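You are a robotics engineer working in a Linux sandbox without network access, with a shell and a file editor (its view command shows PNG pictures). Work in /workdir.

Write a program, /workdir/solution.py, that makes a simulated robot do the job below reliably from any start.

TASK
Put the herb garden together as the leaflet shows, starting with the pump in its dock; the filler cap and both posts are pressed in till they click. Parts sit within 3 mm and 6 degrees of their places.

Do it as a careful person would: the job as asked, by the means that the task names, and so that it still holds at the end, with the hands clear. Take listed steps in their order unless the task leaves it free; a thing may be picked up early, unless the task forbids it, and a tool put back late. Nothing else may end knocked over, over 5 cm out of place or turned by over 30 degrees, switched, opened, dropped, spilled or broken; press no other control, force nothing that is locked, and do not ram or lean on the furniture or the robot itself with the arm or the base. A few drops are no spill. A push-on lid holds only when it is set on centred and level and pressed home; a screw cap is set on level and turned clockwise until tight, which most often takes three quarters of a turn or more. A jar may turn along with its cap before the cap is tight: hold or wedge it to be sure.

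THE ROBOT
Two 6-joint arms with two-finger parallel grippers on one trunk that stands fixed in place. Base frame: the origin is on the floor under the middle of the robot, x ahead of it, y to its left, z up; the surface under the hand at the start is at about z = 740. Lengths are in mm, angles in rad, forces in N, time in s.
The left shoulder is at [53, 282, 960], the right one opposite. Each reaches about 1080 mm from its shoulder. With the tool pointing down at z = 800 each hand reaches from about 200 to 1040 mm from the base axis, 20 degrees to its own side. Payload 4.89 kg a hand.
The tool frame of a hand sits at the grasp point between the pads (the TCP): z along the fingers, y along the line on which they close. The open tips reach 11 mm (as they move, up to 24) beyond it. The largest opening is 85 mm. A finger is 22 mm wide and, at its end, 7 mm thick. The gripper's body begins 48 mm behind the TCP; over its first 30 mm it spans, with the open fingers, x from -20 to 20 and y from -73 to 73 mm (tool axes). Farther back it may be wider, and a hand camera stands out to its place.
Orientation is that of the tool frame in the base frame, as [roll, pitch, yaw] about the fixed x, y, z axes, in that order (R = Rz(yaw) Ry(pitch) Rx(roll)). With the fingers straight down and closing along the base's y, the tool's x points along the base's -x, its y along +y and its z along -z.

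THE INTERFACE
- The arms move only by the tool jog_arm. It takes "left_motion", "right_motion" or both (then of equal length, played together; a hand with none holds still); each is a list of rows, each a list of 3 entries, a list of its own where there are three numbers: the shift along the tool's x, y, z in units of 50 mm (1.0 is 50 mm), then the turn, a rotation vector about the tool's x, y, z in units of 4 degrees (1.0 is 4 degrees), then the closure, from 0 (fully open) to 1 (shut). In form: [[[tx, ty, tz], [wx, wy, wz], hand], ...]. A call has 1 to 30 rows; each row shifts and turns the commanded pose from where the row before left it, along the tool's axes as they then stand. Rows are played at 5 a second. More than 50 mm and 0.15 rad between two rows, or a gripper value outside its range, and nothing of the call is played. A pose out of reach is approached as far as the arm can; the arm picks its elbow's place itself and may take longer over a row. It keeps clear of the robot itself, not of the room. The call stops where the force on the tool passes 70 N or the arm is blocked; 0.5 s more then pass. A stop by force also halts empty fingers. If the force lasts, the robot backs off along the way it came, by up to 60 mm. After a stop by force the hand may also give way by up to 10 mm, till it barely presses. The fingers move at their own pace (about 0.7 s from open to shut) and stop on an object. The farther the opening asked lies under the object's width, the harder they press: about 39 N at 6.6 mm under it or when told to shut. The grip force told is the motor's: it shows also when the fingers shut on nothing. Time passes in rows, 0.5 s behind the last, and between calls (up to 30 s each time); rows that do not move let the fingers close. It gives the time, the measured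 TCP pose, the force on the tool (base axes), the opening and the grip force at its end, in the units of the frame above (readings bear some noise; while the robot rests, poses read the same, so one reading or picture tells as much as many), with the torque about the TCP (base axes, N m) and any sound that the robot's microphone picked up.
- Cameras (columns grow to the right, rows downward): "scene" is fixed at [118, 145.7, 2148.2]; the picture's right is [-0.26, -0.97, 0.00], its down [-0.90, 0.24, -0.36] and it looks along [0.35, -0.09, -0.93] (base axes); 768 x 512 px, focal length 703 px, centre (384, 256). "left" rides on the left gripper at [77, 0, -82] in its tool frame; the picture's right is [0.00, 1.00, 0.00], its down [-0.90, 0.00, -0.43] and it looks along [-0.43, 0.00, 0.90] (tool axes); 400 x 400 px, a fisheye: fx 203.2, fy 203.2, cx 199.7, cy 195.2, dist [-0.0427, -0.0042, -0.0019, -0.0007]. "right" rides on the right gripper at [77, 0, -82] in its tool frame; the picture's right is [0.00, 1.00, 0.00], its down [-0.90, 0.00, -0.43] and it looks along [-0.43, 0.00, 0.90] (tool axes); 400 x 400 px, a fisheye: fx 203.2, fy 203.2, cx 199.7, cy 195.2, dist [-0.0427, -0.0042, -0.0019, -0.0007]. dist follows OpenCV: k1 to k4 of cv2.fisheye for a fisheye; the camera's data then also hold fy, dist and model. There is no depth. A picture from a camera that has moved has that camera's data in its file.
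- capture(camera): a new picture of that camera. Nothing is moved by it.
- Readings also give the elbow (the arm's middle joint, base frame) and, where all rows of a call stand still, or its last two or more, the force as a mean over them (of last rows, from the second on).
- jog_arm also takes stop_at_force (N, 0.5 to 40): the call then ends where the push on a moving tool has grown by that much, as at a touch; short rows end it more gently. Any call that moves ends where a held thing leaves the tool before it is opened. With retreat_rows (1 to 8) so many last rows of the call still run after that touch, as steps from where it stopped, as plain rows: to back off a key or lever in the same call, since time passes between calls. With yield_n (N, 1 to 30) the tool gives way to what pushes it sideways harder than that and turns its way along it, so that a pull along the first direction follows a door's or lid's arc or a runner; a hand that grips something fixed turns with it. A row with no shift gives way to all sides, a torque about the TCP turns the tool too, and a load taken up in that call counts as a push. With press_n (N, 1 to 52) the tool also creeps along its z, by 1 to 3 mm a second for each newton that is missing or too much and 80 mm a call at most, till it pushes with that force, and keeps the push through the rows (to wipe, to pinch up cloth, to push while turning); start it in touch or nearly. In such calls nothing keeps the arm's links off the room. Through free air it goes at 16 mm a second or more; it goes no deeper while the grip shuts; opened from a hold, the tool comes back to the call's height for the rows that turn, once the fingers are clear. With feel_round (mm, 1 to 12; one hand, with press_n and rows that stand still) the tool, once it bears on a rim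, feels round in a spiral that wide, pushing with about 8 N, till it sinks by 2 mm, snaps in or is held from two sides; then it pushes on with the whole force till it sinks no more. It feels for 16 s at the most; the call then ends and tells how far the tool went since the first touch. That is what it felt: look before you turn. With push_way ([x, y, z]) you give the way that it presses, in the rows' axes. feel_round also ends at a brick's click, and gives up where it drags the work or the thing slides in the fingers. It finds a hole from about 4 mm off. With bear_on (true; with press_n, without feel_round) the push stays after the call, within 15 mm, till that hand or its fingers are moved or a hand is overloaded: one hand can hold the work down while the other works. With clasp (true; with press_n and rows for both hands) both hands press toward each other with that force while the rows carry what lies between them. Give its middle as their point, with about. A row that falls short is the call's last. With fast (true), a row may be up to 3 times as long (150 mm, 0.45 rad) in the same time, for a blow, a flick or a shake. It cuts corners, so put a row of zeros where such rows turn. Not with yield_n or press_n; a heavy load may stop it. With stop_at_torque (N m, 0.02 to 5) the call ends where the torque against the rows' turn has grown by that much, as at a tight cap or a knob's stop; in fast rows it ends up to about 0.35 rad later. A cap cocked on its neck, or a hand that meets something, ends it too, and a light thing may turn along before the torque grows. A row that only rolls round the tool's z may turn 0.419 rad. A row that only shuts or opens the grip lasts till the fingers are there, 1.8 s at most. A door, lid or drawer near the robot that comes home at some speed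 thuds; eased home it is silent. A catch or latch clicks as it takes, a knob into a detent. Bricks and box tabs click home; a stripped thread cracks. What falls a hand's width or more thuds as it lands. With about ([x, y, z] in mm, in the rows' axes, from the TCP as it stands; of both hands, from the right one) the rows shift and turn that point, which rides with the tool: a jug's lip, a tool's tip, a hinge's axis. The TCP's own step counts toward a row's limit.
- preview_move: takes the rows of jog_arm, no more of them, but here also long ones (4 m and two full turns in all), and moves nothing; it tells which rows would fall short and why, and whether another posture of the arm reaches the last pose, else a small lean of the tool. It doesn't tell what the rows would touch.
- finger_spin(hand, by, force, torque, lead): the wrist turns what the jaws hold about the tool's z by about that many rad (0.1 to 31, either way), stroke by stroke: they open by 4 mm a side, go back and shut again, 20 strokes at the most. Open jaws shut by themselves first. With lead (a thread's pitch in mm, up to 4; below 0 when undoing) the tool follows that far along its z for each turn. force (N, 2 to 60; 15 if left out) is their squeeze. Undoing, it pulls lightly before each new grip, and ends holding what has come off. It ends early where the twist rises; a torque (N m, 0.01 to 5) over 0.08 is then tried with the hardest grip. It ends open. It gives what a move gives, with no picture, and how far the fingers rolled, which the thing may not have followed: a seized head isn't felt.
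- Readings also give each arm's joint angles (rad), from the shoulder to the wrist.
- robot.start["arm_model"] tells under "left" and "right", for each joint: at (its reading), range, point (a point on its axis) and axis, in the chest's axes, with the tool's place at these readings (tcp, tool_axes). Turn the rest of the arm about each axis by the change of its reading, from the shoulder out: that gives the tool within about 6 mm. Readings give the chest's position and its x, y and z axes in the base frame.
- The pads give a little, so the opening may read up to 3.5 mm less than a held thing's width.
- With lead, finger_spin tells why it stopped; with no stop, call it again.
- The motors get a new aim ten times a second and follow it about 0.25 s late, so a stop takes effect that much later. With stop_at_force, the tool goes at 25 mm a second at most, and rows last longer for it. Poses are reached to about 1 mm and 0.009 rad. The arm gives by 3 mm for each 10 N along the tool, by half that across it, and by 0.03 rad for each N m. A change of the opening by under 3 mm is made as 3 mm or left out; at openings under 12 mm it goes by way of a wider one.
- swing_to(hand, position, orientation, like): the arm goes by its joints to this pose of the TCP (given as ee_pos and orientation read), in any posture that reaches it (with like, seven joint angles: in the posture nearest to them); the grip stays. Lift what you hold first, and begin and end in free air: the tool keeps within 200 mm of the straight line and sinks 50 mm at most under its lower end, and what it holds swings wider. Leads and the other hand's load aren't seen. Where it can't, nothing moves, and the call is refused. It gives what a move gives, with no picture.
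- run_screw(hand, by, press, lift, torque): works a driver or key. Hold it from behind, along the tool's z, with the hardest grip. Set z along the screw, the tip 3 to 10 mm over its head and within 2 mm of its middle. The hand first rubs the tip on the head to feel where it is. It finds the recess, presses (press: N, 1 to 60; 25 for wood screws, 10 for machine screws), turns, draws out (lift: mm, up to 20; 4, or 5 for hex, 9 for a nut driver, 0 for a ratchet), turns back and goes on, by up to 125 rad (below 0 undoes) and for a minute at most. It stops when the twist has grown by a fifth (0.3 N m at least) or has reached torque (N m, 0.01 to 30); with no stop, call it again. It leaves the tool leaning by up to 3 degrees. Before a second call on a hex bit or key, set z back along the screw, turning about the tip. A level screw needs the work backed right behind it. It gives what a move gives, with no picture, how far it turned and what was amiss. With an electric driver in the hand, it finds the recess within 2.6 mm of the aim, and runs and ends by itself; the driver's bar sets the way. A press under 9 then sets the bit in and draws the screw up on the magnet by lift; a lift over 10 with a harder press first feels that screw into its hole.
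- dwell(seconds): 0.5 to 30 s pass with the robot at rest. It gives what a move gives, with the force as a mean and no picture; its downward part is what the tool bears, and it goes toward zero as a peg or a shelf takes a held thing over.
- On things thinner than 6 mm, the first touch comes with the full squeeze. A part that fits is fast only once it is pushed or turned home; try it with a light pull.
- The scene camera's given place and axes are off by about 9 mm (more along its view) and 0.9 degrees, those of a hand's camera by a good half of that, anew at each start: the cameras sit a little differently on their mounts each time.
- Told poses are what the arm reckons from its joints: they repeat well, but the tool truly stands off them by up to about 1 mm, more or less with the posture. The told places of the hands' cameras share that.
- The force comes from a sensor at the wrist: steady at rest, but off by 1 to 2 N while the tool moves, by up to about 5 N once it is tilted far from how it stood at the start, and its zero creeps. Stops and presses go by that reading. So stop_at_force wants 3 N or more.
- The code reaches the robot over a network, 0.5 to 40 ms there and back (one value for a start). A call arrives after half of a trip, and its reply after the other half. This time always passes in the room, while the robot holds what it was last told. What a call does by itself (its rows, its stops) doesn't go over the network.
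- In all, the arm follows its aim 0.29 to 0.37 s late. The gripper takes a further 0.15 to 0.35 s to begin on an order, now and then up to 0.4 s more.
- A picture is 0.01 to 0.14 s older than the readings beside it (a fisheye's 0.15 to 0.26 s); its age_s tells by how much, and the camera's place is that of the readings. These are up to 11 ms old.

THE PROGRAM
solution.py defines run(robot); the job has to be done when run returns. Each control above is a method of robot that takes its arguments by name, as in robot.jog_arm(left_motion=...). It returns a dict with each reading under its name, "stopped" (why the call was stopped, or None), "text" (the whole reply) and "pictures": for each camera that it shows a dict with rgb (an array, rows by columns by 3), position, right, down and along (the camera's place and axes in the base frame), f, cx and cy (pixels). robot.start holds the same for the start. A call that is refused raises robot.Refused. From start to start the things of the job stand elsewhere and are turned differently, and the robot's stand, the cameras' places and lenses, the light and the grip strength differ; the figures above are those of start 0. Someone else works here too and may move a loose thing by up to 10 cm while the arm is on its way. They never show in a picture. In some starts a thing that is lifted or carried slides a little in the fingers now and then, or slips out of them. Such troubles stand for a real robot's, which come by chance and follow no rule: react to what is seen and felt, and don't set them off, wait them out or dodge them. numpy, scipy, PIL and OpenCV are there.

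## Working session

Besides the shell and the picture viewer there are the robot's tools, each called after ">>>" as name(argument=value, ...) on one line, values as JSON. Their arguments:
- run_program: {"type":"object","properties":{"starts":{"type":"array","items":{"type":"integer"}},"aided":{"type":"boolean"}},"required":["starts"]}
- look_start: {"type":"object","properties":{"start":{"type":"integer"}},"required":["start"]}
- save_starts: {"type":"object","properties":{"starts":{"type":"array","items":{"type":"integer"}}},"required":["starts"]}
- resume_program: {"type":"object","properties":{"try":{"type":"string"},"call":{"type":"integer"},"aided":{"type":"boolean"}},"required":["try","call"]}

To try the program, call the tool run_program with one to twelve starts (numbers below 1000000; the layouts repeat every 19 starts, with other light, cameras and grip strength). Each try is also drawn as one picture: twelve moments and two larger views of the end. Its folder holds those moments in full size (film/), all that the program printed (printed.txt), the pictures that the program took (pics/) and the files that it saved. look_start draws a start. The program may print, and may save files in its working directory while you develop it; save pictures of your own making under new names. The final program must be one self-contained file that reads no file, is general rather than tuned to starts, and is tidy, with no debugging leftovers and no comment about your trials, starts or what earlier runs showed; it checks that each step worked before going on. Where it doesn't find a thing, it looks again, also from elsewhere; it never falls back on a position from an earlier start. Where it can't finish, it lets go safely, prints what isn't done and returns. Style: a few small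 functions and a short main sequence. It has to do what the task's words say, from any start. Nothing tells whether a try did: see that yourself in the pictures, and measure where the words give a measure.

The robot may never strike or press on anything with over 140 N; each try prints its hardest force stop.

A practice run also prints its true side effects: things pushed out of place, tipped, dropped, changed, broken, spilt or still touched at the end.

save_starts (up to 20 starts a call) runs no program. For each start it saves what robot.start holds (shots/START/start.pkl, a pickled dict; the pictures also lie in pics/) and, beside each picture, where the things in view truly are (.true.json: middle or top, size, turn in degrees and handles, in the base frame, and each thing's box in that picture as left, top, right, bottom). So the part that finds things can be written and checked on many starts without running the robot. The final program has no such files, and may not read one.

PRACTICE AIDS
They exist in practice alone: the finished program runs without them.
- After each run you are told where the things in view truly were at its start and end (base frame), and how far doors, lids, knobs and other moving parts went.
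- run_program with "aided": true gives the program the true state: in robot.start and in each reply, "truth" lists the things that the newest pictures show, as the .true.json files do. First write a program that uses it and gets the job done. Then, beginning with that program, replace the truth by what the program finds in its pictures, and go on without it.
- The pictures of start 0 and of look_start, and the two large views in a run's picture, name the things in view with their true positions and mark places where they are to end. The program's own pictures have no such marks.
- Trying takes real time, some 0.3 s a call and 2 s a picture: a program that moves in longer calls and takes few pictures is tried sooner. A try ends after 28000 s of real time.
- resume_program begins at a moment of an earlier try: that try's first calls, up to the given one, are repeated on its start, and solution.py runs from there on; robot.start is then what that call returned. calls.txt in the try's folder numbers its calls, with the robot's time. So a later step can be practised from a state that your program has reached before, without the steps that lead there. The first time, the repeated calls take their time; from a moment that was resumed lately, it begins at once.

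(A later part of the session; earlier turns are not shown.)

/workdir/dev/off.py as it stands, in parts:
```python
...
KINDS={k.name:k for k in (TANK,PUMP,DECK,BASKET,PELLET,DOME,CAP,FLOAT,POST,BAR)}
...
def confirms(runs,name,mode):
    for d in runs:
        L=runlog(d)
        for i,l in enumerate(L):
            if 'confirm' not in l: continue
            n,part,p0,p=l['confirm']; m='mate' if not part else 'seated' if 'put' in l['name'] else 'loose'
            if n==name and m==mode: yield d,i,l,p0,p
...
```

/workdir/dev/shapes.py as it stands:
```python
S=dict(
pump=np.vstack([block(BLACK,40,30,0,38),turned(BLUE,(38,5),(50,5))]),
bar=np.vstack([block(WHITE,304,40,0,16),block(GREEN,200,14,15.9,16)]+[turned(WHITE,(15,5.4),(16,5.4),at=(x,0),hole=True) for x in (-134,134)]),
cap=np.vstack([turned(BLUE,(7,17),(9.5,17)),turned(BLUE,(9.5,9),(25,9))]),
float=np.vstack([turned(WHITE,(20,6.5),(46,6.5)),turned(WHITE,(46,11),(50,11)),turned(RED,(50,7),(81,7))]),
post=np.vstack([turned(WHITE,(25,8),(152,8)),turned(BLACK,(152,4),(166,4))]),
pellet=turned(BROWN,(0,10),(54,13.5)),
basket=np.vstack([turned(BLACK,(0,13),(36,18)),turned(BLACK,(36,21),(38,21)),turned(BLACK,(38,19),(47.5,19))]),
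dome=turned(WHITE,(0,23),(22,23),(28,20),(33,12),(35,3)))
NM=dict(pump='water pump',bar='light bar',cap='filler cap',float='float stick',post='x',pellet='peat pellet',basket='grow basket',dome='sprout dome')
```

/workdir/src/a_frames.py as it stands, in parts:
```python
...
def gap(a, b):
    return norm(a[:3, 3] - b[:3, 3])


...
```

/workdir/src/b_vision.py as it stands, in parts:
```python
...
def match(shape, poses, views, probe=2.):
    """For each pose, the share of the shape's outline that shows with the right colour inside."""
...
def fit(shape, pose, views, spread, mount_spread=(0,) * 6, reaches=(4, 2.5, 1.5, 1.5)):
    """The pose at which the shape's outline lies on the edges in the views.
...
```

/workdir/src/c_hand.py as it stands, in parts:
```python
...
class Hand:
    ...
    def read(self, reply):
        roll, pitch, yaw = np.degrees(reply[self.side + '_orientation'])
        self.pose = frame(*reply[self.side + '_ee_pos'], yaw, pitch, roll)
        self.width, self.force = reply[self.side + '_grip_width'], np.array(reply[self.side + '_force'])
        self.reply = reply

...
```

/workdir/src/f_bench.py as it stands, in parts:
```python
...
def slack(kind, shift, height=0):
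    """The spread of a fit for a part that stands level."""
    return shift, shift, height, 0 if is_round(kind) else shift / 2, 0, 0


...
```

```bash
cd /workdir; ls; ls dev runs | head -120
```

```text
dev
pics
runs
shots
solution.py
src
start0
tmp
dev:
base0.py
cal.pkl
col.py
collect.py
domecol.pkl
e1.py
e2.py
e3.py
e4.py
fit1.py
fit2.py
fit3.py
found.pkl
mk.sh
off.py
room.py
sfm.py
shapes.py
sum.py
t1.py
t2.py
t3.py
t4.py
t5.py
t6.py
t7.py
t8.py
t9.py
tanks.pkl
tanks.py
trace.py
u1.py
u10.py
u11.py
u12.py
u2.py
u3.py
u4.py
u5.py
u6.py
u7.py
u8.py
u9.py
v3.py
view.py

runs:
002_start3
003_start0
004_start0
005_start0
006_start0
007_start0
007_start11
007_start13
007_start14
007_start16
007_start3
007_start4
007_start9
008_start19
008_start21
008_start22
008_start23
008_start25
008_start26
008_start27
008_start31
008_start34
008_start37
009_start0
010_start0
011_start0
012_start0
012_start3
012_start4
012_start9
```

```bash
cd /workdir && cat dev/off.py dev/sum.py dev/t9.py; ls runs/012_start0 runs/012_start0/film | head -40; ls start0 start0/pics
```

```text
import glob,pickle,time,sys
sys.path.insert(0,'/workdir/dev')
for f in sorted(glob.glob('/workdir/src/[a-f]_*.py')): exec(compile(open(f).read(),f,'exec'))
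from view import save,grid,up
np.set_printoptions(precision=2,suppress=True,linewidth=200)
class H: pass
def load(f):
    L=pickle.load(open(f,'rb')); hands={}
    for l in L:
        h=hands.setdefault(l['side'],H())
        if not hasattr(h,'mount'): h.mount=h.first=l['mount']
        h.pose,h.width=l['pose'],l['width']; l['view']=View(h,l['pic'])
    T={}
    for l in L:
        for t in l['truth'] or []: T[(t['name'],tuple(t['centre']))]=t
    return L,hands,list(T.values())
V=lambda L,*n,side=None:[l['view'] for l in L if l['name'] in n and side in (None,l['side'])]
def draw(view,items,k=2,mask=False):
    im=view.lens['rgb'].copy()
    if mask: im[np.isnan(view.tints[0])]+=np.array([60,0,0],np.uint8)
    im=up(im,k).copy()
    for shape,pose in items:
        _,P,_,_=view.outline(shape,pose[None])
        for u in view.pixels(carry(inv(view.camera())@pose,P)): cv2.circle(im,tuple(np.round(((u+.5)*k-.5)*16).astype(int).tolist()),10,(255,0,255),-1,shift=4)
    return im[::-1,::-1]
def crop(view,c,half=40,n=200,items=(),tint=None):
    cam=view.camera(); d=unit(np.array(c)-cam[:3,3]); r=unit(np.cross(d,UP)+1e-6); dn=np.cross(d,r)
    a=(np.arange(n)-n/2+.5)*2*half/n
    P=np.array(c)+a[None,:,None]*r+a[:,None,None]*dn
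    m=view.pixels(carry(inv(cam),P)).astype(np.float32)
    src=view.lens['rgb'] if tint is None else np.repeat(np.clip(np.nan_to_num(view.tints[tint[0]]*tint[1]+tint[2]),0,255).astype(np.uint8)[...,None],3,2)
    im=cv2.remap(src,m[...,0],m[...,1],cv2.INTER_CUBIC)
    D=norm(np.array(c)-cam[:3,3])
    for shape,pose in items:
        Q=carry(pose,view.outline(shape,pose[None])[1])-cam[:3,3]; Q=Q*(D/(Q@d))[:,None]
        for u in np.c_[Q@r,Q@dn]*n/2/half+n/2-.5: cv2.circle(im,tuple(np.round(u*16).astype(int).tolist()),8,(255,0,255),-1,shift=4)
    return im
def loadcal(f):
    cal=pickle.load(open('/workdir/dev/cal.pkl','rb')); L,hands,T=load(f)
    for s,h in hands.items(): h.mount=cal[f,s]
    for l in L: h=hands[l['side']]; h.pose,h.width=l['pose'],l['width']; l['view']=View(h,l['pic'])
    return L,hands,T
def dims(build,x0,cases,reaches=(3,2,1.5,1.5),posefree=(0,1,3)):
    """fit shape dimensions over cases [(pose,views)]; build(x) must keep the point count"""
    x=np.array(x0,float); poses=[c[0] for c in cases]
    for reach in reaches:
        sh=build(x); J=[]
        for i in range(len(x)):
            y=x.copy(); y[i]+=1e-3; J.append((build(y)[:,:3]-sh[:,:3])/1e-3)
        J=np.stack(J,-1); rows=[]; rhs=[]; n=len(x); m=len(posefree)
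        for ci,(_,vs) in enumerate(cases):
            for v in vs:
                P,F,A=trace(sh,poses[ci],v,reach)
                if not len(P): continue
                k=np.argmin(norm(P[:,None]-sh[None,:,:3],axis=2),1)
                r=lambda Q,p=poses[ci]:((v.pixels(carry(inv(v.camera())@p,Q))-F)*A).sum(1)
                r0=r(P); M=np.zeros((len(P),n+m*len(cases)+1)); M[:,-1]=1
                for i in range(n): M[:,i]=(r(P+J[k,:,i]*.01)-r0)/.01
                for j,a in enumerate(posefree): M[:,n+ci*m+j]=(r(P,poses[ci]@frame(*np.eye(6)[a]*.01))-r0)/.01
                rows.append(M); rhs.append(r0)
        M=np.vstack(rows); r0=np.concatenate(rhs); d=np.zeros(M.shape[1])
        for it in range(10):
            w=1/(1+((r0+M@d)/.35)**2); d=-np.linalg.solve(M.T@(M*w[:,None])+np.diag([.05]*(len(d)-1)+[1e9]),M.T@(w*r0))
        x+=d[:n]
        for ci in range(len(cases)):
            s=np.zeros(6); s[list(posefree)]=d[n+ci*m:n+ci*m+m]; poses[ci]=poses[ci]@frame(*s)
    print('dims',x.round(2),'median',np.median(abs(r0+M@d)).round(2),len(r0)); return x,poses
def fixcount(build,x0):
    """freeze sample counts by linearising"""
    x0=np.array(x0,float); s0=build(x0); J=[(build(x0+np.eye(len(x0))[i]*1e-5)-s0)/1e-5 for i in range(len(x0))]
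    return lambda x:s0+sum(j*d for j,d in zip(J,x-x0))
def runlog(d):
    L=pickle.load(open(f'/workdir/runs/{d}/log.pkl','rb')); final={l['side']:l['mount'] for l in L}; hands={s:H() for s in final}
    class Lazy(dict):
        def __missing__(l,k):
            h=hands[l['side']]; h.mount=final[l['side']]; h.pose,h.width=l['pose'],l['width']; return View(h,l['pic'])
    return [Lazy(l) for l in L]
KINDS={k.name:k for k in (TANK,PUMP,DECK,BASKET,PELLET,DOME,CAP,FLOAT,POST,BAR)}
NM={'pump':'water pump','light bar':'light bar','filler cap':'filler cap','float stick':'float stick','pellet':'peat pellet','basket':'grow basket','dome':'sprout dome','deck':'grow deck'}
def truth_of(l,name,p):
    c=[t for t in l['truth'] or [] if t['name']==NM.get(name)]
    if not c: return None
    t=min(c,key=lambda t:norm(np.array(t['centre'])[:2]-p[:2,3])); return t if norm(np.array(t['centre'])[:2]-p[:2,3])<15 else None
def confirms(runs,name,mode):
    for d in runs:
        L=runlog(d)
        for i,l in enumerate(L):
            if 'confirm' not in l: continue
            n,part,p0,p=l['confirm']; m='mate' if not part else 'seated' if 'put' in l['name'] else 'loose'
            if n==name and m==mode: yield d,i,l,p0,p
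def bias(d,names,mode):
    E=[np.array(t['centre'][:2])-p[:2,3] for n in names for _,i,l,p0,p in confirms([d],n,mode) for t in [truth_of(l,n,p)] if t]
    return np.median(E,0)
import sys,re
# one line per step: scores, probes, depth
for d in sys.argv[1:]:
    print('==',d); cur=None; out=[]
    for l in open(f'/workdir/runs/{d}/trace.txt'):
        if l.startswith('STEP'):
            cur=dict(h=l.split(' at call')[0][5:]+'@'+l.split()[-1],c=[],n=0,x=[]); out.append(cur)
        elif cur is None: continue
        elif l.startswith('CONFIRM'):
            m=re.search(r'(part|mate) \[.*?\] moved \[(.*?)\] m([\d.-]+) ?(true-est \[(.*?)\])?',l); mv=m[2].split()
            cur['c'].append(f"{m[1][0]}{m[3]}({mv[0]},{mv[1]})"+(f"e({','.join(m[5].split()[:2])})" if m[5] else ''))
        elif 'lower/creep' in l:
            cur['n']+=1; m=re.search(r' ([lr]) .*n\d+ \[(.*?)\] w([\d.]+)',l); cur['pose']=m[1]+' p'+m[2].split()[4]+' w'+m[3]
        elif l.startswith('LOWER'): cur['x'].append('d['+' '.join(l.split('[')[1].split(']')[0].split())+']')
        elif l.startswith('TROUBLE'): cur['x'].append(l[8:70].strip())
        elif '/press' in l: cur['x'].append('press '+l[l.index('F['):].strip()[:170])
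    for c in out: print(c['h'],c.get('pose',''),'n',c['n'],*c['c'],*c['x'])
exec(open('/workdir/dev/off.py').read()); exec(open('/workdir/dev/shapes.py').read())
import json
TK=pickle.load(open('/workdir/dev/tanks.pkl','rb'))
class Rb: pass
for i in (map(int,sys.argv[1:]) if sys.argv[1:] else range(19)):
    rb=Rb(); rb.start=pickle.load(open(f'/workdir/shots/{i}/start.pkl','rb')); hands=[Hand(rb,'left'),Hand(rb,'right')]
    th={}
    for c in ('scene','left','right'):
        for t in json.load(open(f'/workdir/shots/{i}/pics/000_{c}.true.json'))['things']: th[(t['name'],tuple(t['centre']))]=t
    K={'water pump':PUMP,'grow deck':DECK,'grow basket':BASKET,'peat pellet':PELLET,'sprout dome':DOME,'float stick':FLOAT,'light bar':BAR}
    things=[Thing(K[t['name']],frame(*t['centre'][:2],t['foot_top_z'][0],t['yaw'])) for t in th.values() if t['name'] in K]
    deck=[t for t in things if t.kind is DECK][0]
    things+=[Thing(CAP,deck.pose@frame(-58,172)),Thing(POST,deck.pose@frame(75,172)),Thing(POST,deck.pose@frame(135,172))]
    if not any(t.kind is FLOAT for t in things): things.append(Thing(FLOAT,deck.pose@frame(10,172)))
    tp=frame(round((TK[i][0]+5-5)/50)*50-5,round((TK[i][1]+13.5)/50)*50-13.5,740,-90); tank=Thing(TANK,tp,False); things+=[tank,Thing(ROOM,tp,False)]
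    line=f'{i} {tp[0,3]:.0f},{tp[1,3]:.0f}:'; t0=time.time()
    for kind,base,seat in STEPS:
        goal=(tank if base is TANK else deck).pose@seat; c=[t for t in things if t.kind is kind and t.loose]
        if not c: line+=' -'; continue
        t=min(c,key=lambda t:t.pose[0,3]); cost,h,g=plan(hands,t,goal,things)
        f=lambda cost,h,g:'X' if h is None else f'{h.side[0]}{numbers(g@DOWN)[4]:.0f}/{cost:.0f}'
        line+=f' {kind.name[:2]}:'+f(cost,h,g)
        if cost>45 and kind not in (BASKET,PELLET,DOME):
            st=tp@frame(0,-150,0,90 if kind is PUMP else 0); line+='['+f(*plan(hands,t,st,things)); t.pose=st; line+=' '+f(*plan(hands,t,goal,things))+']'
        t.pose=goal; t.loose=False
    print(line,round(time.time()-t0))
runs/012_start0:
calls.txt
film
film.png
log.pkl
pics
printed.txt
solution.py
states.pkl
trace.txt

runs/012_start0/film:
00_0s.png
01_30s.png
02_80s.png
03_107s.png
04_136s.png
05_174s.png
06_234s.png
07_299s.png
08_370s.png
09_465s.png
10_612s.png
11_731s.png
start0:
pics

start0/pics:
000_left.json
000_left.png
000_right.json
000_right.png
000_scene.json
000_scene.png
```

View /workdir/start0/pics/000_scene.png

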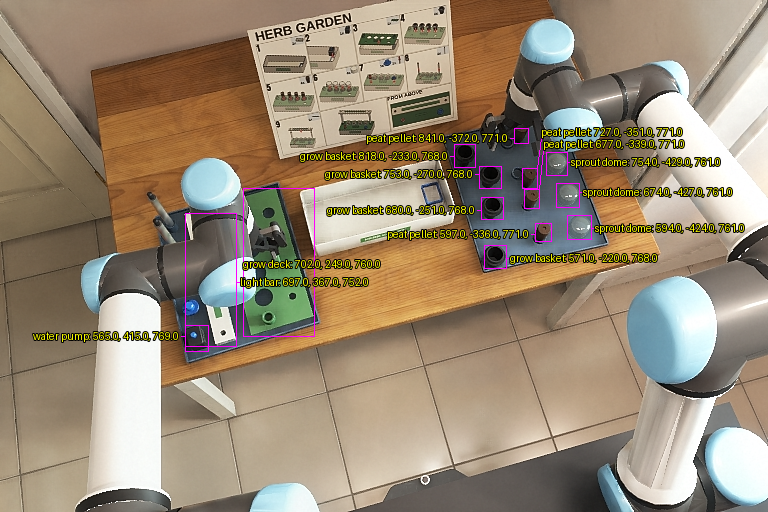

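View /workdir/runs/012_start4/film.png

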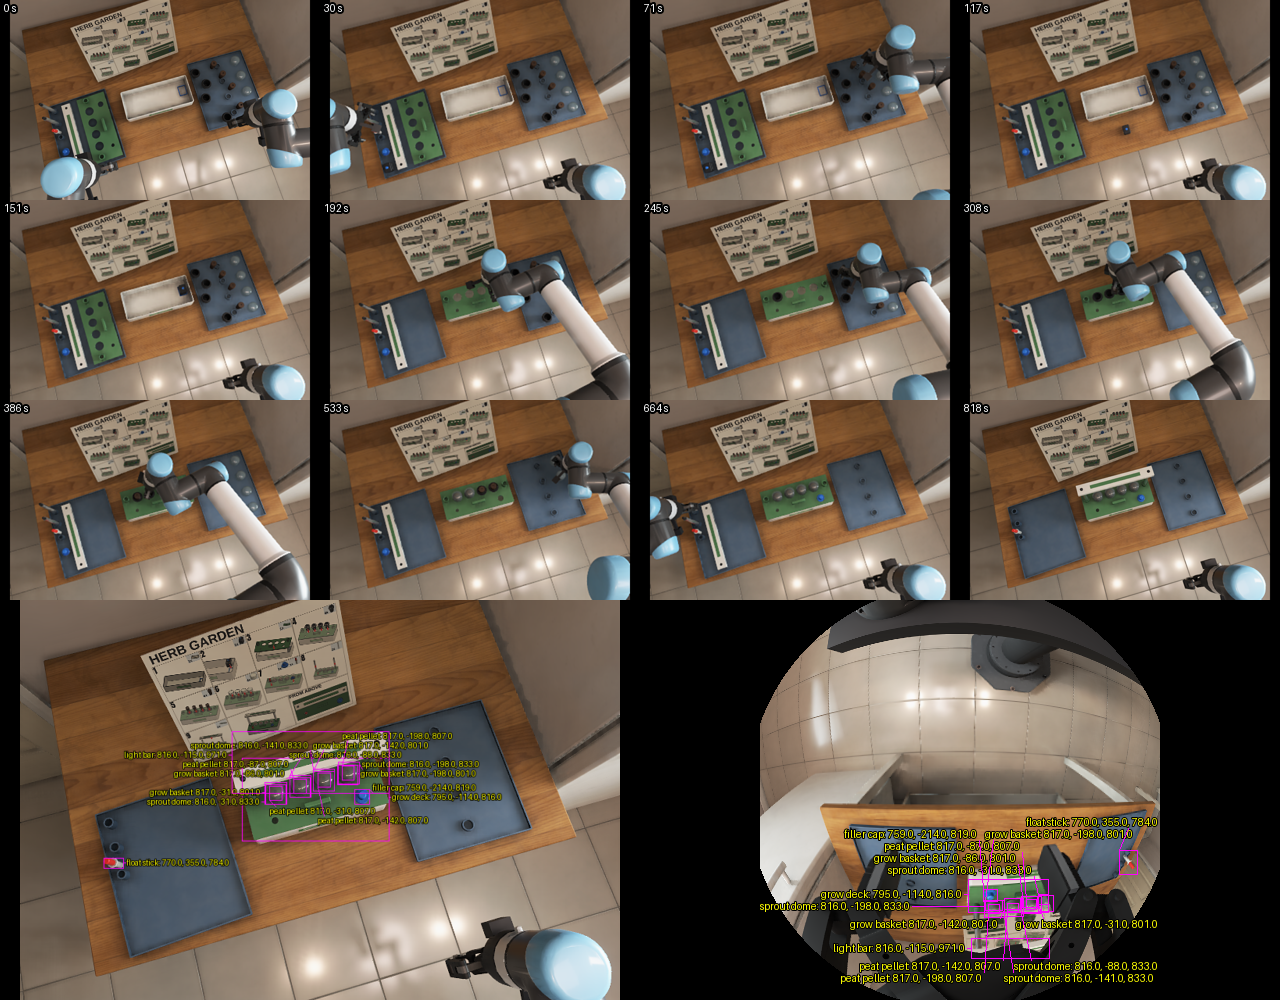

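```bash
cd /workdir && python dev/sum.py 012_start4 012_start9 | cut -c1-210; sed -n 1,12p runs/012_start4/trace.txt | cut -c1-200; grep -n "left the tool" runs/012_*/trace.txt | cut -c1-330
```

```text
== 012_start4
0 pump@32 r p0.2 w40.0 n 2 p0.72(0.7,0.5)e(0.1,-0.6) p0.98(1.2,-2.1)e(-0.9,-0.6) m0.57(-1.2,-0.7) p0.95(-0.8,-2.5)e(-0.1,1.9) p0.84(-0.6,0.1)e(-0.1,1.5) d[1.2 -1.6 0.1] d[0.3 -0.3 0.1]
1 deck@66 l p-10.1 w11.9 n 1 m0.95(0.6,2.8) p0.83(0.2,-0.3)e(-0.2,-0.3) p0.81(0.1,-0.3)e(-0.3,-0.5) d[-0. 0.2 0.2]
2 basket@93 r p-0.1 w36.0 n 1 m0.88(-0.4,-0.4) p0.87(-0.1,0.1)e(0.7,0.7) p0.90(0.6,-0.4)e(0.3,1.2) d[0.8 -0.1 -0.4]
3 basket@110 r p-0. w36.8 n 1 m0.86(0.2,-0.1) p0.92(0.5,0.1)e(0.4,0.4) p0.89(0.2,0.1)e(0.2,1.4) d[0.3 0.4 -0.]
4 basket@127 r p-0. w38.0 n 1 m0.85(-0.5,0.1) p0.91(0.4,-0.3)e(0.5,0.6) p0.89(0.1,-0.2)e(-0.,0.5) d[0.3 -0.1 -0.2]
5 basket@144 r p-0. w37.1 n 1 m0.82(-0.,-0.1) p0.86(0.3,0.2)e(0.6,-0.) p0.88(0.9,0.1)e(-0.2,1.4) d[0.9 0.2 0.1]
6 pellet@161 r p-10.2 w26.4 n 1 m0.64(0.5,-0.4) p1.00(0.3,0.3)e(0.6,0.7) p0.94(0.1,-0.9)e(-0.,0.6) d[0.6 -0.9 -0.6]
7 pellet@178 r p-9.9 w26.7 n 1 m0.67(0.5,0.7) p0.99(-0.1,0.5)e(0.5,0.4) p0.95(-0.3,-1.)e(0.3,0.7) d[0.1 -0.6 -0.]
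8 pellet@195 r p-0.3 w26.4 n 1 m0.66(0.2,-0.3) p0.99(-0.1,0.4)e(0.5,0.2) p0.96(-0.5,-0.2)e(0.9,-0.2) d[-0.3 -0.3 -0.3]
9 pellet@212 r p-10. w26.4 n 1 m0.65(1.2,0.6) p0.98(-0.,-0.2)e(0.6,0.5) p0.95(-0.6,-0.8)e(0.,1.6) d[-0.2 -0.3 -0.1]
10 dome@229 r p-10.2 w45.2 n 1 m0.63(0.6,-0.4) p0.83(1.4,0.2)e(-0.7,0.3) p0.22(0.2,1.1)e(-1.3,-0.3) d[-1. 0.3 -7.5]
11 dome@246 r p-9.7 w44.4 n 1 m0.66(0.5,0.8) p0.81(0.3,-0.)e(-0.5,1.6) p0.14(1.,-0.8)e(-0.9,-0.6) d[0.8 -1. -6.6]
12 dome@263 r p-9.8 w44.7 n 1 m0.58(0.1,-0.7) p0.81(0.7,0.1)e(-0.4,1.8) p0.22(1.6,0.4)e(-1.1,1.7) d[1.2 0.8 -7.9]
13 dome@280 r p-9.9 w45.5 n 1 m0.63(0.8,0.9) p0.76(-0.7,-0.3)e(-0.2,1.4) p0.22(1.6,0.8)e(-1.7,-1.4) d[0.2 -0.2 -6.9]
14 filler cap@297 l p-20.1 w18.0 n 1 m0.81(2.2,1.8) p0.66(0.1,1.1)e(1.,-0.8) p0.58(-0.3,-0.6)e(-0.2,-0.8) d[-0.3 0.2 1.] press F[-10.1   5.8  34.5] HELD [ 760.6 -211.5  805.9] -
15 float stick@316  n 0 m0.91(0.8,1.5) p0.33(-0.3,0.1)e(0.7,-1.1) install the float stick is not where it was
15 float stick@328  n 0 m0.90(0.8,1.4) p0.33(0.3,0.5)e(0.4,-1.4) install the float stick is not where it was
15 float stick@340  n 0 m0.91(0.7,1.4) p0.33(0.1,0.3)e(0.6,-1.) install the float stick is not where it was
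16 post@352 l p-40.1 w15.9 n 1 m0.72(2.5,0.7) p0.72(0.7,-0.3) p0.63(-5.2,4.3) d[0. -0.7 2.2] press F[ 0.4 -2.2 32.8] HELD [ 820.8 -249.1  813. ] -   KEY heard=snap
17 post@370 l p-10.2 w15.9 n 1 m0.68(1.,0.2) p0.68(-0.7,-0.5) p0.69(0.7,1.) d[-0.1 0. 2.1] press F[-3.4  2.1 31.2] HELD [820.1  20.5 810.9] -   KEY heard=snap
18 light bar@388 l p-30. w40.0 n 1 m0.96(0.7,1.1) p0.97(-0.6,-0.1)e(1.6,-1.) p0.72(-0.6,-0.8)e(-0.6,-1.8) d[-0.9 0.3 -0.9]
== 012_start9
0 pump@32 r p-0. w40.0 n 2 p0.76(1.1,0.6)e(-0.1,0.8) p0.97(0.2,-0.3)e(1.4,1.2) m0.67(-0.5,-0.2) p0.95(1.4,-0.1)e(0.,1.2) p0.93(0.7,-0.3)e(0.1,0.4) d[0.7 0.1 0.] d[0.4 -1.1 -0.]
1 deck@66 l p-0. w11.8 n 1 m0.82(-0.9,-1.2) p0.88(-0.3,-0.7)e(0.5,1.7) p0.84(0.,-0.5)e(1.2,1.7) d[0.3 -0.2 0.]
2 basket@93 r p-9.7 w38.1 n 1 m0.93(-0.1,0.2) p0.85(0.4,0.7)e(-0.6,-1.) p0.87(-0.5,1.)e(-0.,-0.5) d[-1. 0.2 0.1]
3 basket@110 r p-0.2 w36.6 n 1 m0.94(0.2,0.3) p0.94(0.3,0.6)e(-0.5,-0.7) p0.89(0.7,0.2)e(-0.3,-0.7) d[0.9 0.2 0.1]
4 basket@127 r p-0. w35.9 n 1 m0.94(0.2,0.3) p0.95(0.4,0.6)e(-0.3,-0.7) p0.93(-0.2,-0.2)e(0.5,-0.4) d[0.3 -0.1 0.]
5 basket@144 r p0.2 w37.7 n 1 m0.93(0.2,-0.2) p0.95(-0.,-0.2)e(-0.1,-0.1) p0.91(0.7,0.)e(-0.1,-0.1) d[0.8 -0.5 0.]
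6 pellet@161 r p-9.6 w26.3 n 1 m0.77(-0.3,1.) p1.00(0.8,0.8)e(-0.6,-0.5) p0.84(1.2,1.3)e(-0.5,-1.7) d[0.6 0.7 1.3]
7 pellet@178 r p-10.3 w26.6 n 1 m0.79(1.1,1.) p1.00(0.7,0.8)e(-0.6,-0.9) p0.98(0.8,-0.5)e(-0.4,-0.8) d[0.6 -0.6 1.6]
8 pellet@195 r p-0.3 w25.9 n 1 m0.83(0.5,0.6) p0.95(0.6,0.3)e(-0.7,-0.5) p0.96(0.1,-0.3)e(-0.,-0.6) d[0.7 -0. 0.7]
9 pellet@212  n 0 m0.76(1.2,1.2) p0.99(0.1,0.8)e(-0.6,-0.9) install the right arm was stopped: stopped in row 6 (right han
9 pellet@230 r p0.1 w26.3 n 1 m0.75(0.9,-0.4) p0.99(0.,-0.)e(-0.8,-0.3) p0.96(-0.6,-0.4)e(0.4,-0.5) d[-0.2 -0.2 0.3]
10 dome@247 r p-10.1 w45.1 n 1 m0.75(-0.5,0.9) p0.93(1.2,-1.3)e(-1.1,1.1) p-0.05(0.4,-0.1)e(-99.6,-472.2) d[1.3 -1.3 -7.8]
11 dome@264 r p-9.7 w45.5 n 1 m0.75(0.8,1.4) p0.91(1.5,-0.9)e(-1.5,0.1) p0.52(0.7,0.5)e(-2.,-2.2) d[-0.9 -0.3 -7.]
12 dome@281 r p-9.8 w45.5 n 1 m0.72(0.9,-0.2) p0.90(1.4,-1.5)e(-1.1,1.3) p0.29(0.7,0.2)e(-1.9,1.6) d[-0.7 0.9 -5.3]
13 dome@298 r p-20. w45.1 n 1 m0.69(0.9,0.7) p0.87(1.3,-1.6)e(-1.8,1.3) p0.34(1.3,0.1)e(-1.5,-2.1) d[0.1 0.4 -6.]
14 filler cap@315 l p-20.3 w17.8 n 1 m0.96(-0.1,-1.4) p0.58(1.2,0.4) p0.62(0.,-0.6) d[-0.1 0.4 2.3] press F[-4.6 10.  33. ] HELD [ 759.  -164.7  802.3] -   KEY heard=snap
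15 float stick@334  n 0 m0.97(-0.4,-1.7) p0.39(0.7,-0.3)e(-0.6,2.) install the float stick is not where it was
15 float stick@346  n 0 m0.96(-0.4,-1.6) p0.39(0.3,0.)e(-0.1,1.8) install the float stick is not where it was
15 float stick@358  n 0 m0.96(-0.5,-1.5) p0.40(0.6,0.3)e(-0.3,2.4) install the float stick is not where it was
16 post@370 l p-30.3 w15.5 n 1 m0.80(0.,-2.) p0.62(1.2,-1.1) p0.57(0.4,-0.2) d[0.8 -0.5 1.9] press F[ 3.1  4.4 13.5] HELD [ 819.4 -200.7  793.5] -   KEY heard=snap
17 post@388 l p-0.4 w15.9 n 1 m0.82(-0.9,-1.7) p0.74(1.5,-0.2) p0.69(1.2,0.2) d[0.6 -0.3 2.2] press F[-0.6  3.1 14.9] HELD [817.4  69.3 795.2] -   KEY heard=snap
18 light bar@406  n 0 m0.95(-0.1,-1.) p0.98(-0.9,-0.5)e(0.7,1.7) install the left arm was stopped: stopped in row 7 (left hand)
18 light bar@424 l p-30. w40.0 n 1 m0.97(-0.1,1.5) p0.96(-0.9,-0.8)e(1.3,1.3) p0.98(-0.3,-0.2)e(0.9,-0.6) d[0.3 -0.6 -1.1]
  #1 t2 r run/find_bases/move n8 [ 400.  -291.3 1060.1   -0.     0.1    0. ] w85.3 F[ 0.4  0.  -0.2]   
  #2 t4 l run/find_bases/move n7 [ 699.6  150.2 1059.7    0.1    0.1    0. ] w85.3 F[-0.1  0.2 -0.1]   
  #3 pic 0
  #4 t12 l look_from/travel/move n21 [806.9 180.  870.3 -99.9  -0.1  -0.2] w85.3 F[-0.2  0.   0.9]   
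  #5 pic 1
  #6 t16 l look_from/travel/move n18 [747.5 176.2 870.    5.1  -0.3   0.2] w85.3 F[0.4 0.5 0.5]   
  #7 pic 2
  #8 t20 l look_from/travel/move n15 [687.2 172.2 869.7 100.1  -0.   -0.1] w85.3 F[ 0.6  0.1 -0.2]   
  #9 pic 3
  #10 t25 l look_from/travel/move n22 [747.1 175.6 970.5 -20.   -0.   -0.1] w85.3 F[0.  0.6 0.1]   
  #11 pic 4
CALIBRATE left [0.18, -6.04, 0.74, -0.18, 0.24, -0.5] [745.03, 177.59, 744.0, 3.79, -0.0, 0.0] true-est [-0.  -0.6  0. ] tilt 0 yaw 0.2
runs/012_start0/trace.txt:513:  #364 t705 l put/travel/move n13 [ 772.1  139.  1009.3   -8.8    0.1    0.2] w0.0 F[ 0.7  0.7 -0.6]  STOP stopped in row 10 (left hand): the held thing left the tool; the commanded pose is now the measured one  KEY heard=thud
runs/012_start0/trace.txt:514:TROUBLE install the left arm was stopped: stopped in row 10 (left hand): the held thing left the tool; the commanded pose is now the measured one
runs/012_start9/trace.txt:305:  #222 t416 r put/travel/move n15 [ 845.5 -262.2  930.3   32.4  -10.    -0.4] w0.0 F[ 0.   0.1 -0.8]  STOP stopped in row 6 (right hand): the held thing left the tool; the commanded pose is now the measured one  KEY heard=thud
runs/012_start9/trace.txt:306:TROUBLE install the right arm was stopped: stopped in row 6 (right hand): the held thing left the tool; the commanded pose is now the measured one
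runs/012_start9/trace.txt:584:  #416 t783 l put/travel/move n19 [ 757.1  243.8 1036.5  -17.2  -30.1   -0. ] w9.6 F[ 2.   3.3 -2.5]  STOP stopped in row 7 (left hand): the held thing left the tool; the commanded pose is now the measured one  KEY heard=thud
runs/012_start9/trace.txt:585:TROUBLE install the left arm was stopped: stopped in row 7 (left hand): the held thing left the tool; the commanded pose is now the measured one
```

```bash
cd /workdir && cat dev/u4.py; cat > dev/u13.py <<'P'
exec(open('/workdir/dev/off.py').read())
runs=['012_start0','012_start4','012_start9']
for name in ['pump','deck','basket','pellet','dome','filler cap','float stick','post','light bar']:
  for mode in ('loose','seated'):
    out=[]
    for d,i,l,p0,p in confirms(runs,name,mode):
        k=KINDS[name]; v=l['view']; q=fit(k.shape,p0,[v],slack(k,2)); out.append(f"{match(k.shape,q[None],[v])[0]:.2f}/{gap(q,p0):.1f}")
    print(name,mode,*out)
P
python dev/u13.py
```

```text
exec(open('/workdir/dev/off.py').read())
# u4.py kind[:mate|:loose|:seated] RUN.. : crops of confirms, refitted with the present models
kind,_,mode=sys.argv[1].partition(':'); ims=[]
for d in sys.argv[2:]:
  L=runlog(d)
  for i,l in enumerate(L):
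    if 'confirm' not in l: continue
    name,part,p0,p=l['confirm']; k=KINDS[name]
    m='mate' if not part else 'seated' if 'put' in l['name'] else 'loose'
    if not name.startswith(kind) or (mode and m!=mode): continue
    v=l['view']; sh=k.shape if part else next(s.mate for s in STEPS if s.kind is k)
    p=fit(sh,p0,[v],slack(k,2))
    c=carry(p,sh[:,:3]).mean(0); half=max(30,abs(sh[:,:2]).max()*1.5,np.ptp(sh[:,2])*.35)
    im=crop(v,c,half,260,[(sh,p)]); cv2.putText(im,f'{d[9:]}/{i} {match(sh,p[None],[v])[0]:.2f}',(5,15),0,.5,(255,255,0),1); ims.append(im)
save('/tmp/a.png',grid(ims[:24],min(6,len(ims))))
pump loose 0.70/0.6 0.72/0.9 0.95/2.4 0.76/1.3 0.95/1.2
pump seated 0.73/0.4 0.98/2.4 0.84/0.6 0.97/0.4 0.93/0.5
deck loose 0.87/0.2 0.83/0.3 0.88/0.7
deck seated 0.83/0.6 0.81/0.3 0.84/0.5
basket loose 0.96/0.8 0.96/0.4 0.93/0.2 0.89/0.2 0.87/0.1 0.92/0.5 0.91/0.5 0.85/0.3 0.85/0.8 0.94/0.7 0.95/0.7 0.95/0.3
basket seated 0.90/0.7 0.91/0.6 0.94/0.6 0.92/0.2 0.90/0.7 0.89/0.2 0.89/0.2 0.88/0.9 0.87/1.1 0.89/0.7 0.93/0.3 0.91/0.7
pellet loose 0.99/0.9 1.00/0.5 1.00/0.4 0.97/1.6 1.00/0.4 0.99/0.5 0.99/0.4 0.98/0.2 1.00/1.1 1.00/1.1 0.95/0.7 0.99/0.8 0.99/0.1
pellet seated 0.81/1.6 0.79/0.9 0.91/0.5 0.96/1.6 0.94/0.9 0.95/1.0 0.96/0.6 0.95/1.0 0.84/1.8 0.98/1.0 0.96/0.3 0.96/0.7
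dome loose 0.83/0.5 0.90/0.8 0.87/0.6 0.86/1.6 0.80/0.4 0.74/1.4 0.73/1.4 0.71/1.4 0.86/0.5 0.85/0.4 0.80/0.7 0.82/0.2
dome seated 0.84/2.9 0.84/1.8 0.73/2.0 0.82/0.4 0.68/1.2 0.72/2.7 0.68/2.0 0.68/1.2 0.14/2.2 0.80/1.5 0.77/2.0 0.78/1.1
filler cap loose 0.54/0.1 0.66/1.1 0.58/1.3
filler cap seated 0.60/0.3 0.58/0.7 0.59/0.7
float stick loose 0.95/0.1 0.95/0.3 0.96/0.6 0.95/0.4 0.95/0.5 0.95/0.3 0.96/0.7 0.96/0.3 0.97/0.6
float stick seated
post loose 0.68/1.4 0.72/2.0 0.77/0.7 0.62/1.2 0.60/1.4 0.71/0.9
post seated 0.58/1.8 0.48/6.4 0.67/0.9 0.55/0.2 0.72/0.5
light bar loose 0.97/0.6 0.98/1.1 0.96/1.2
light bar seated 0.72/1.0 0.98/0.3
```

```bash
cd /workdir && python dev/u4.py dome:seated 012_start0 012_start4 012_start9 | tail -3; ls -la /tmp/a.png
```

```text
-rw-r--r-- 1 agent agent 859204 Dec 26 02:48 /tmp/a.png
```

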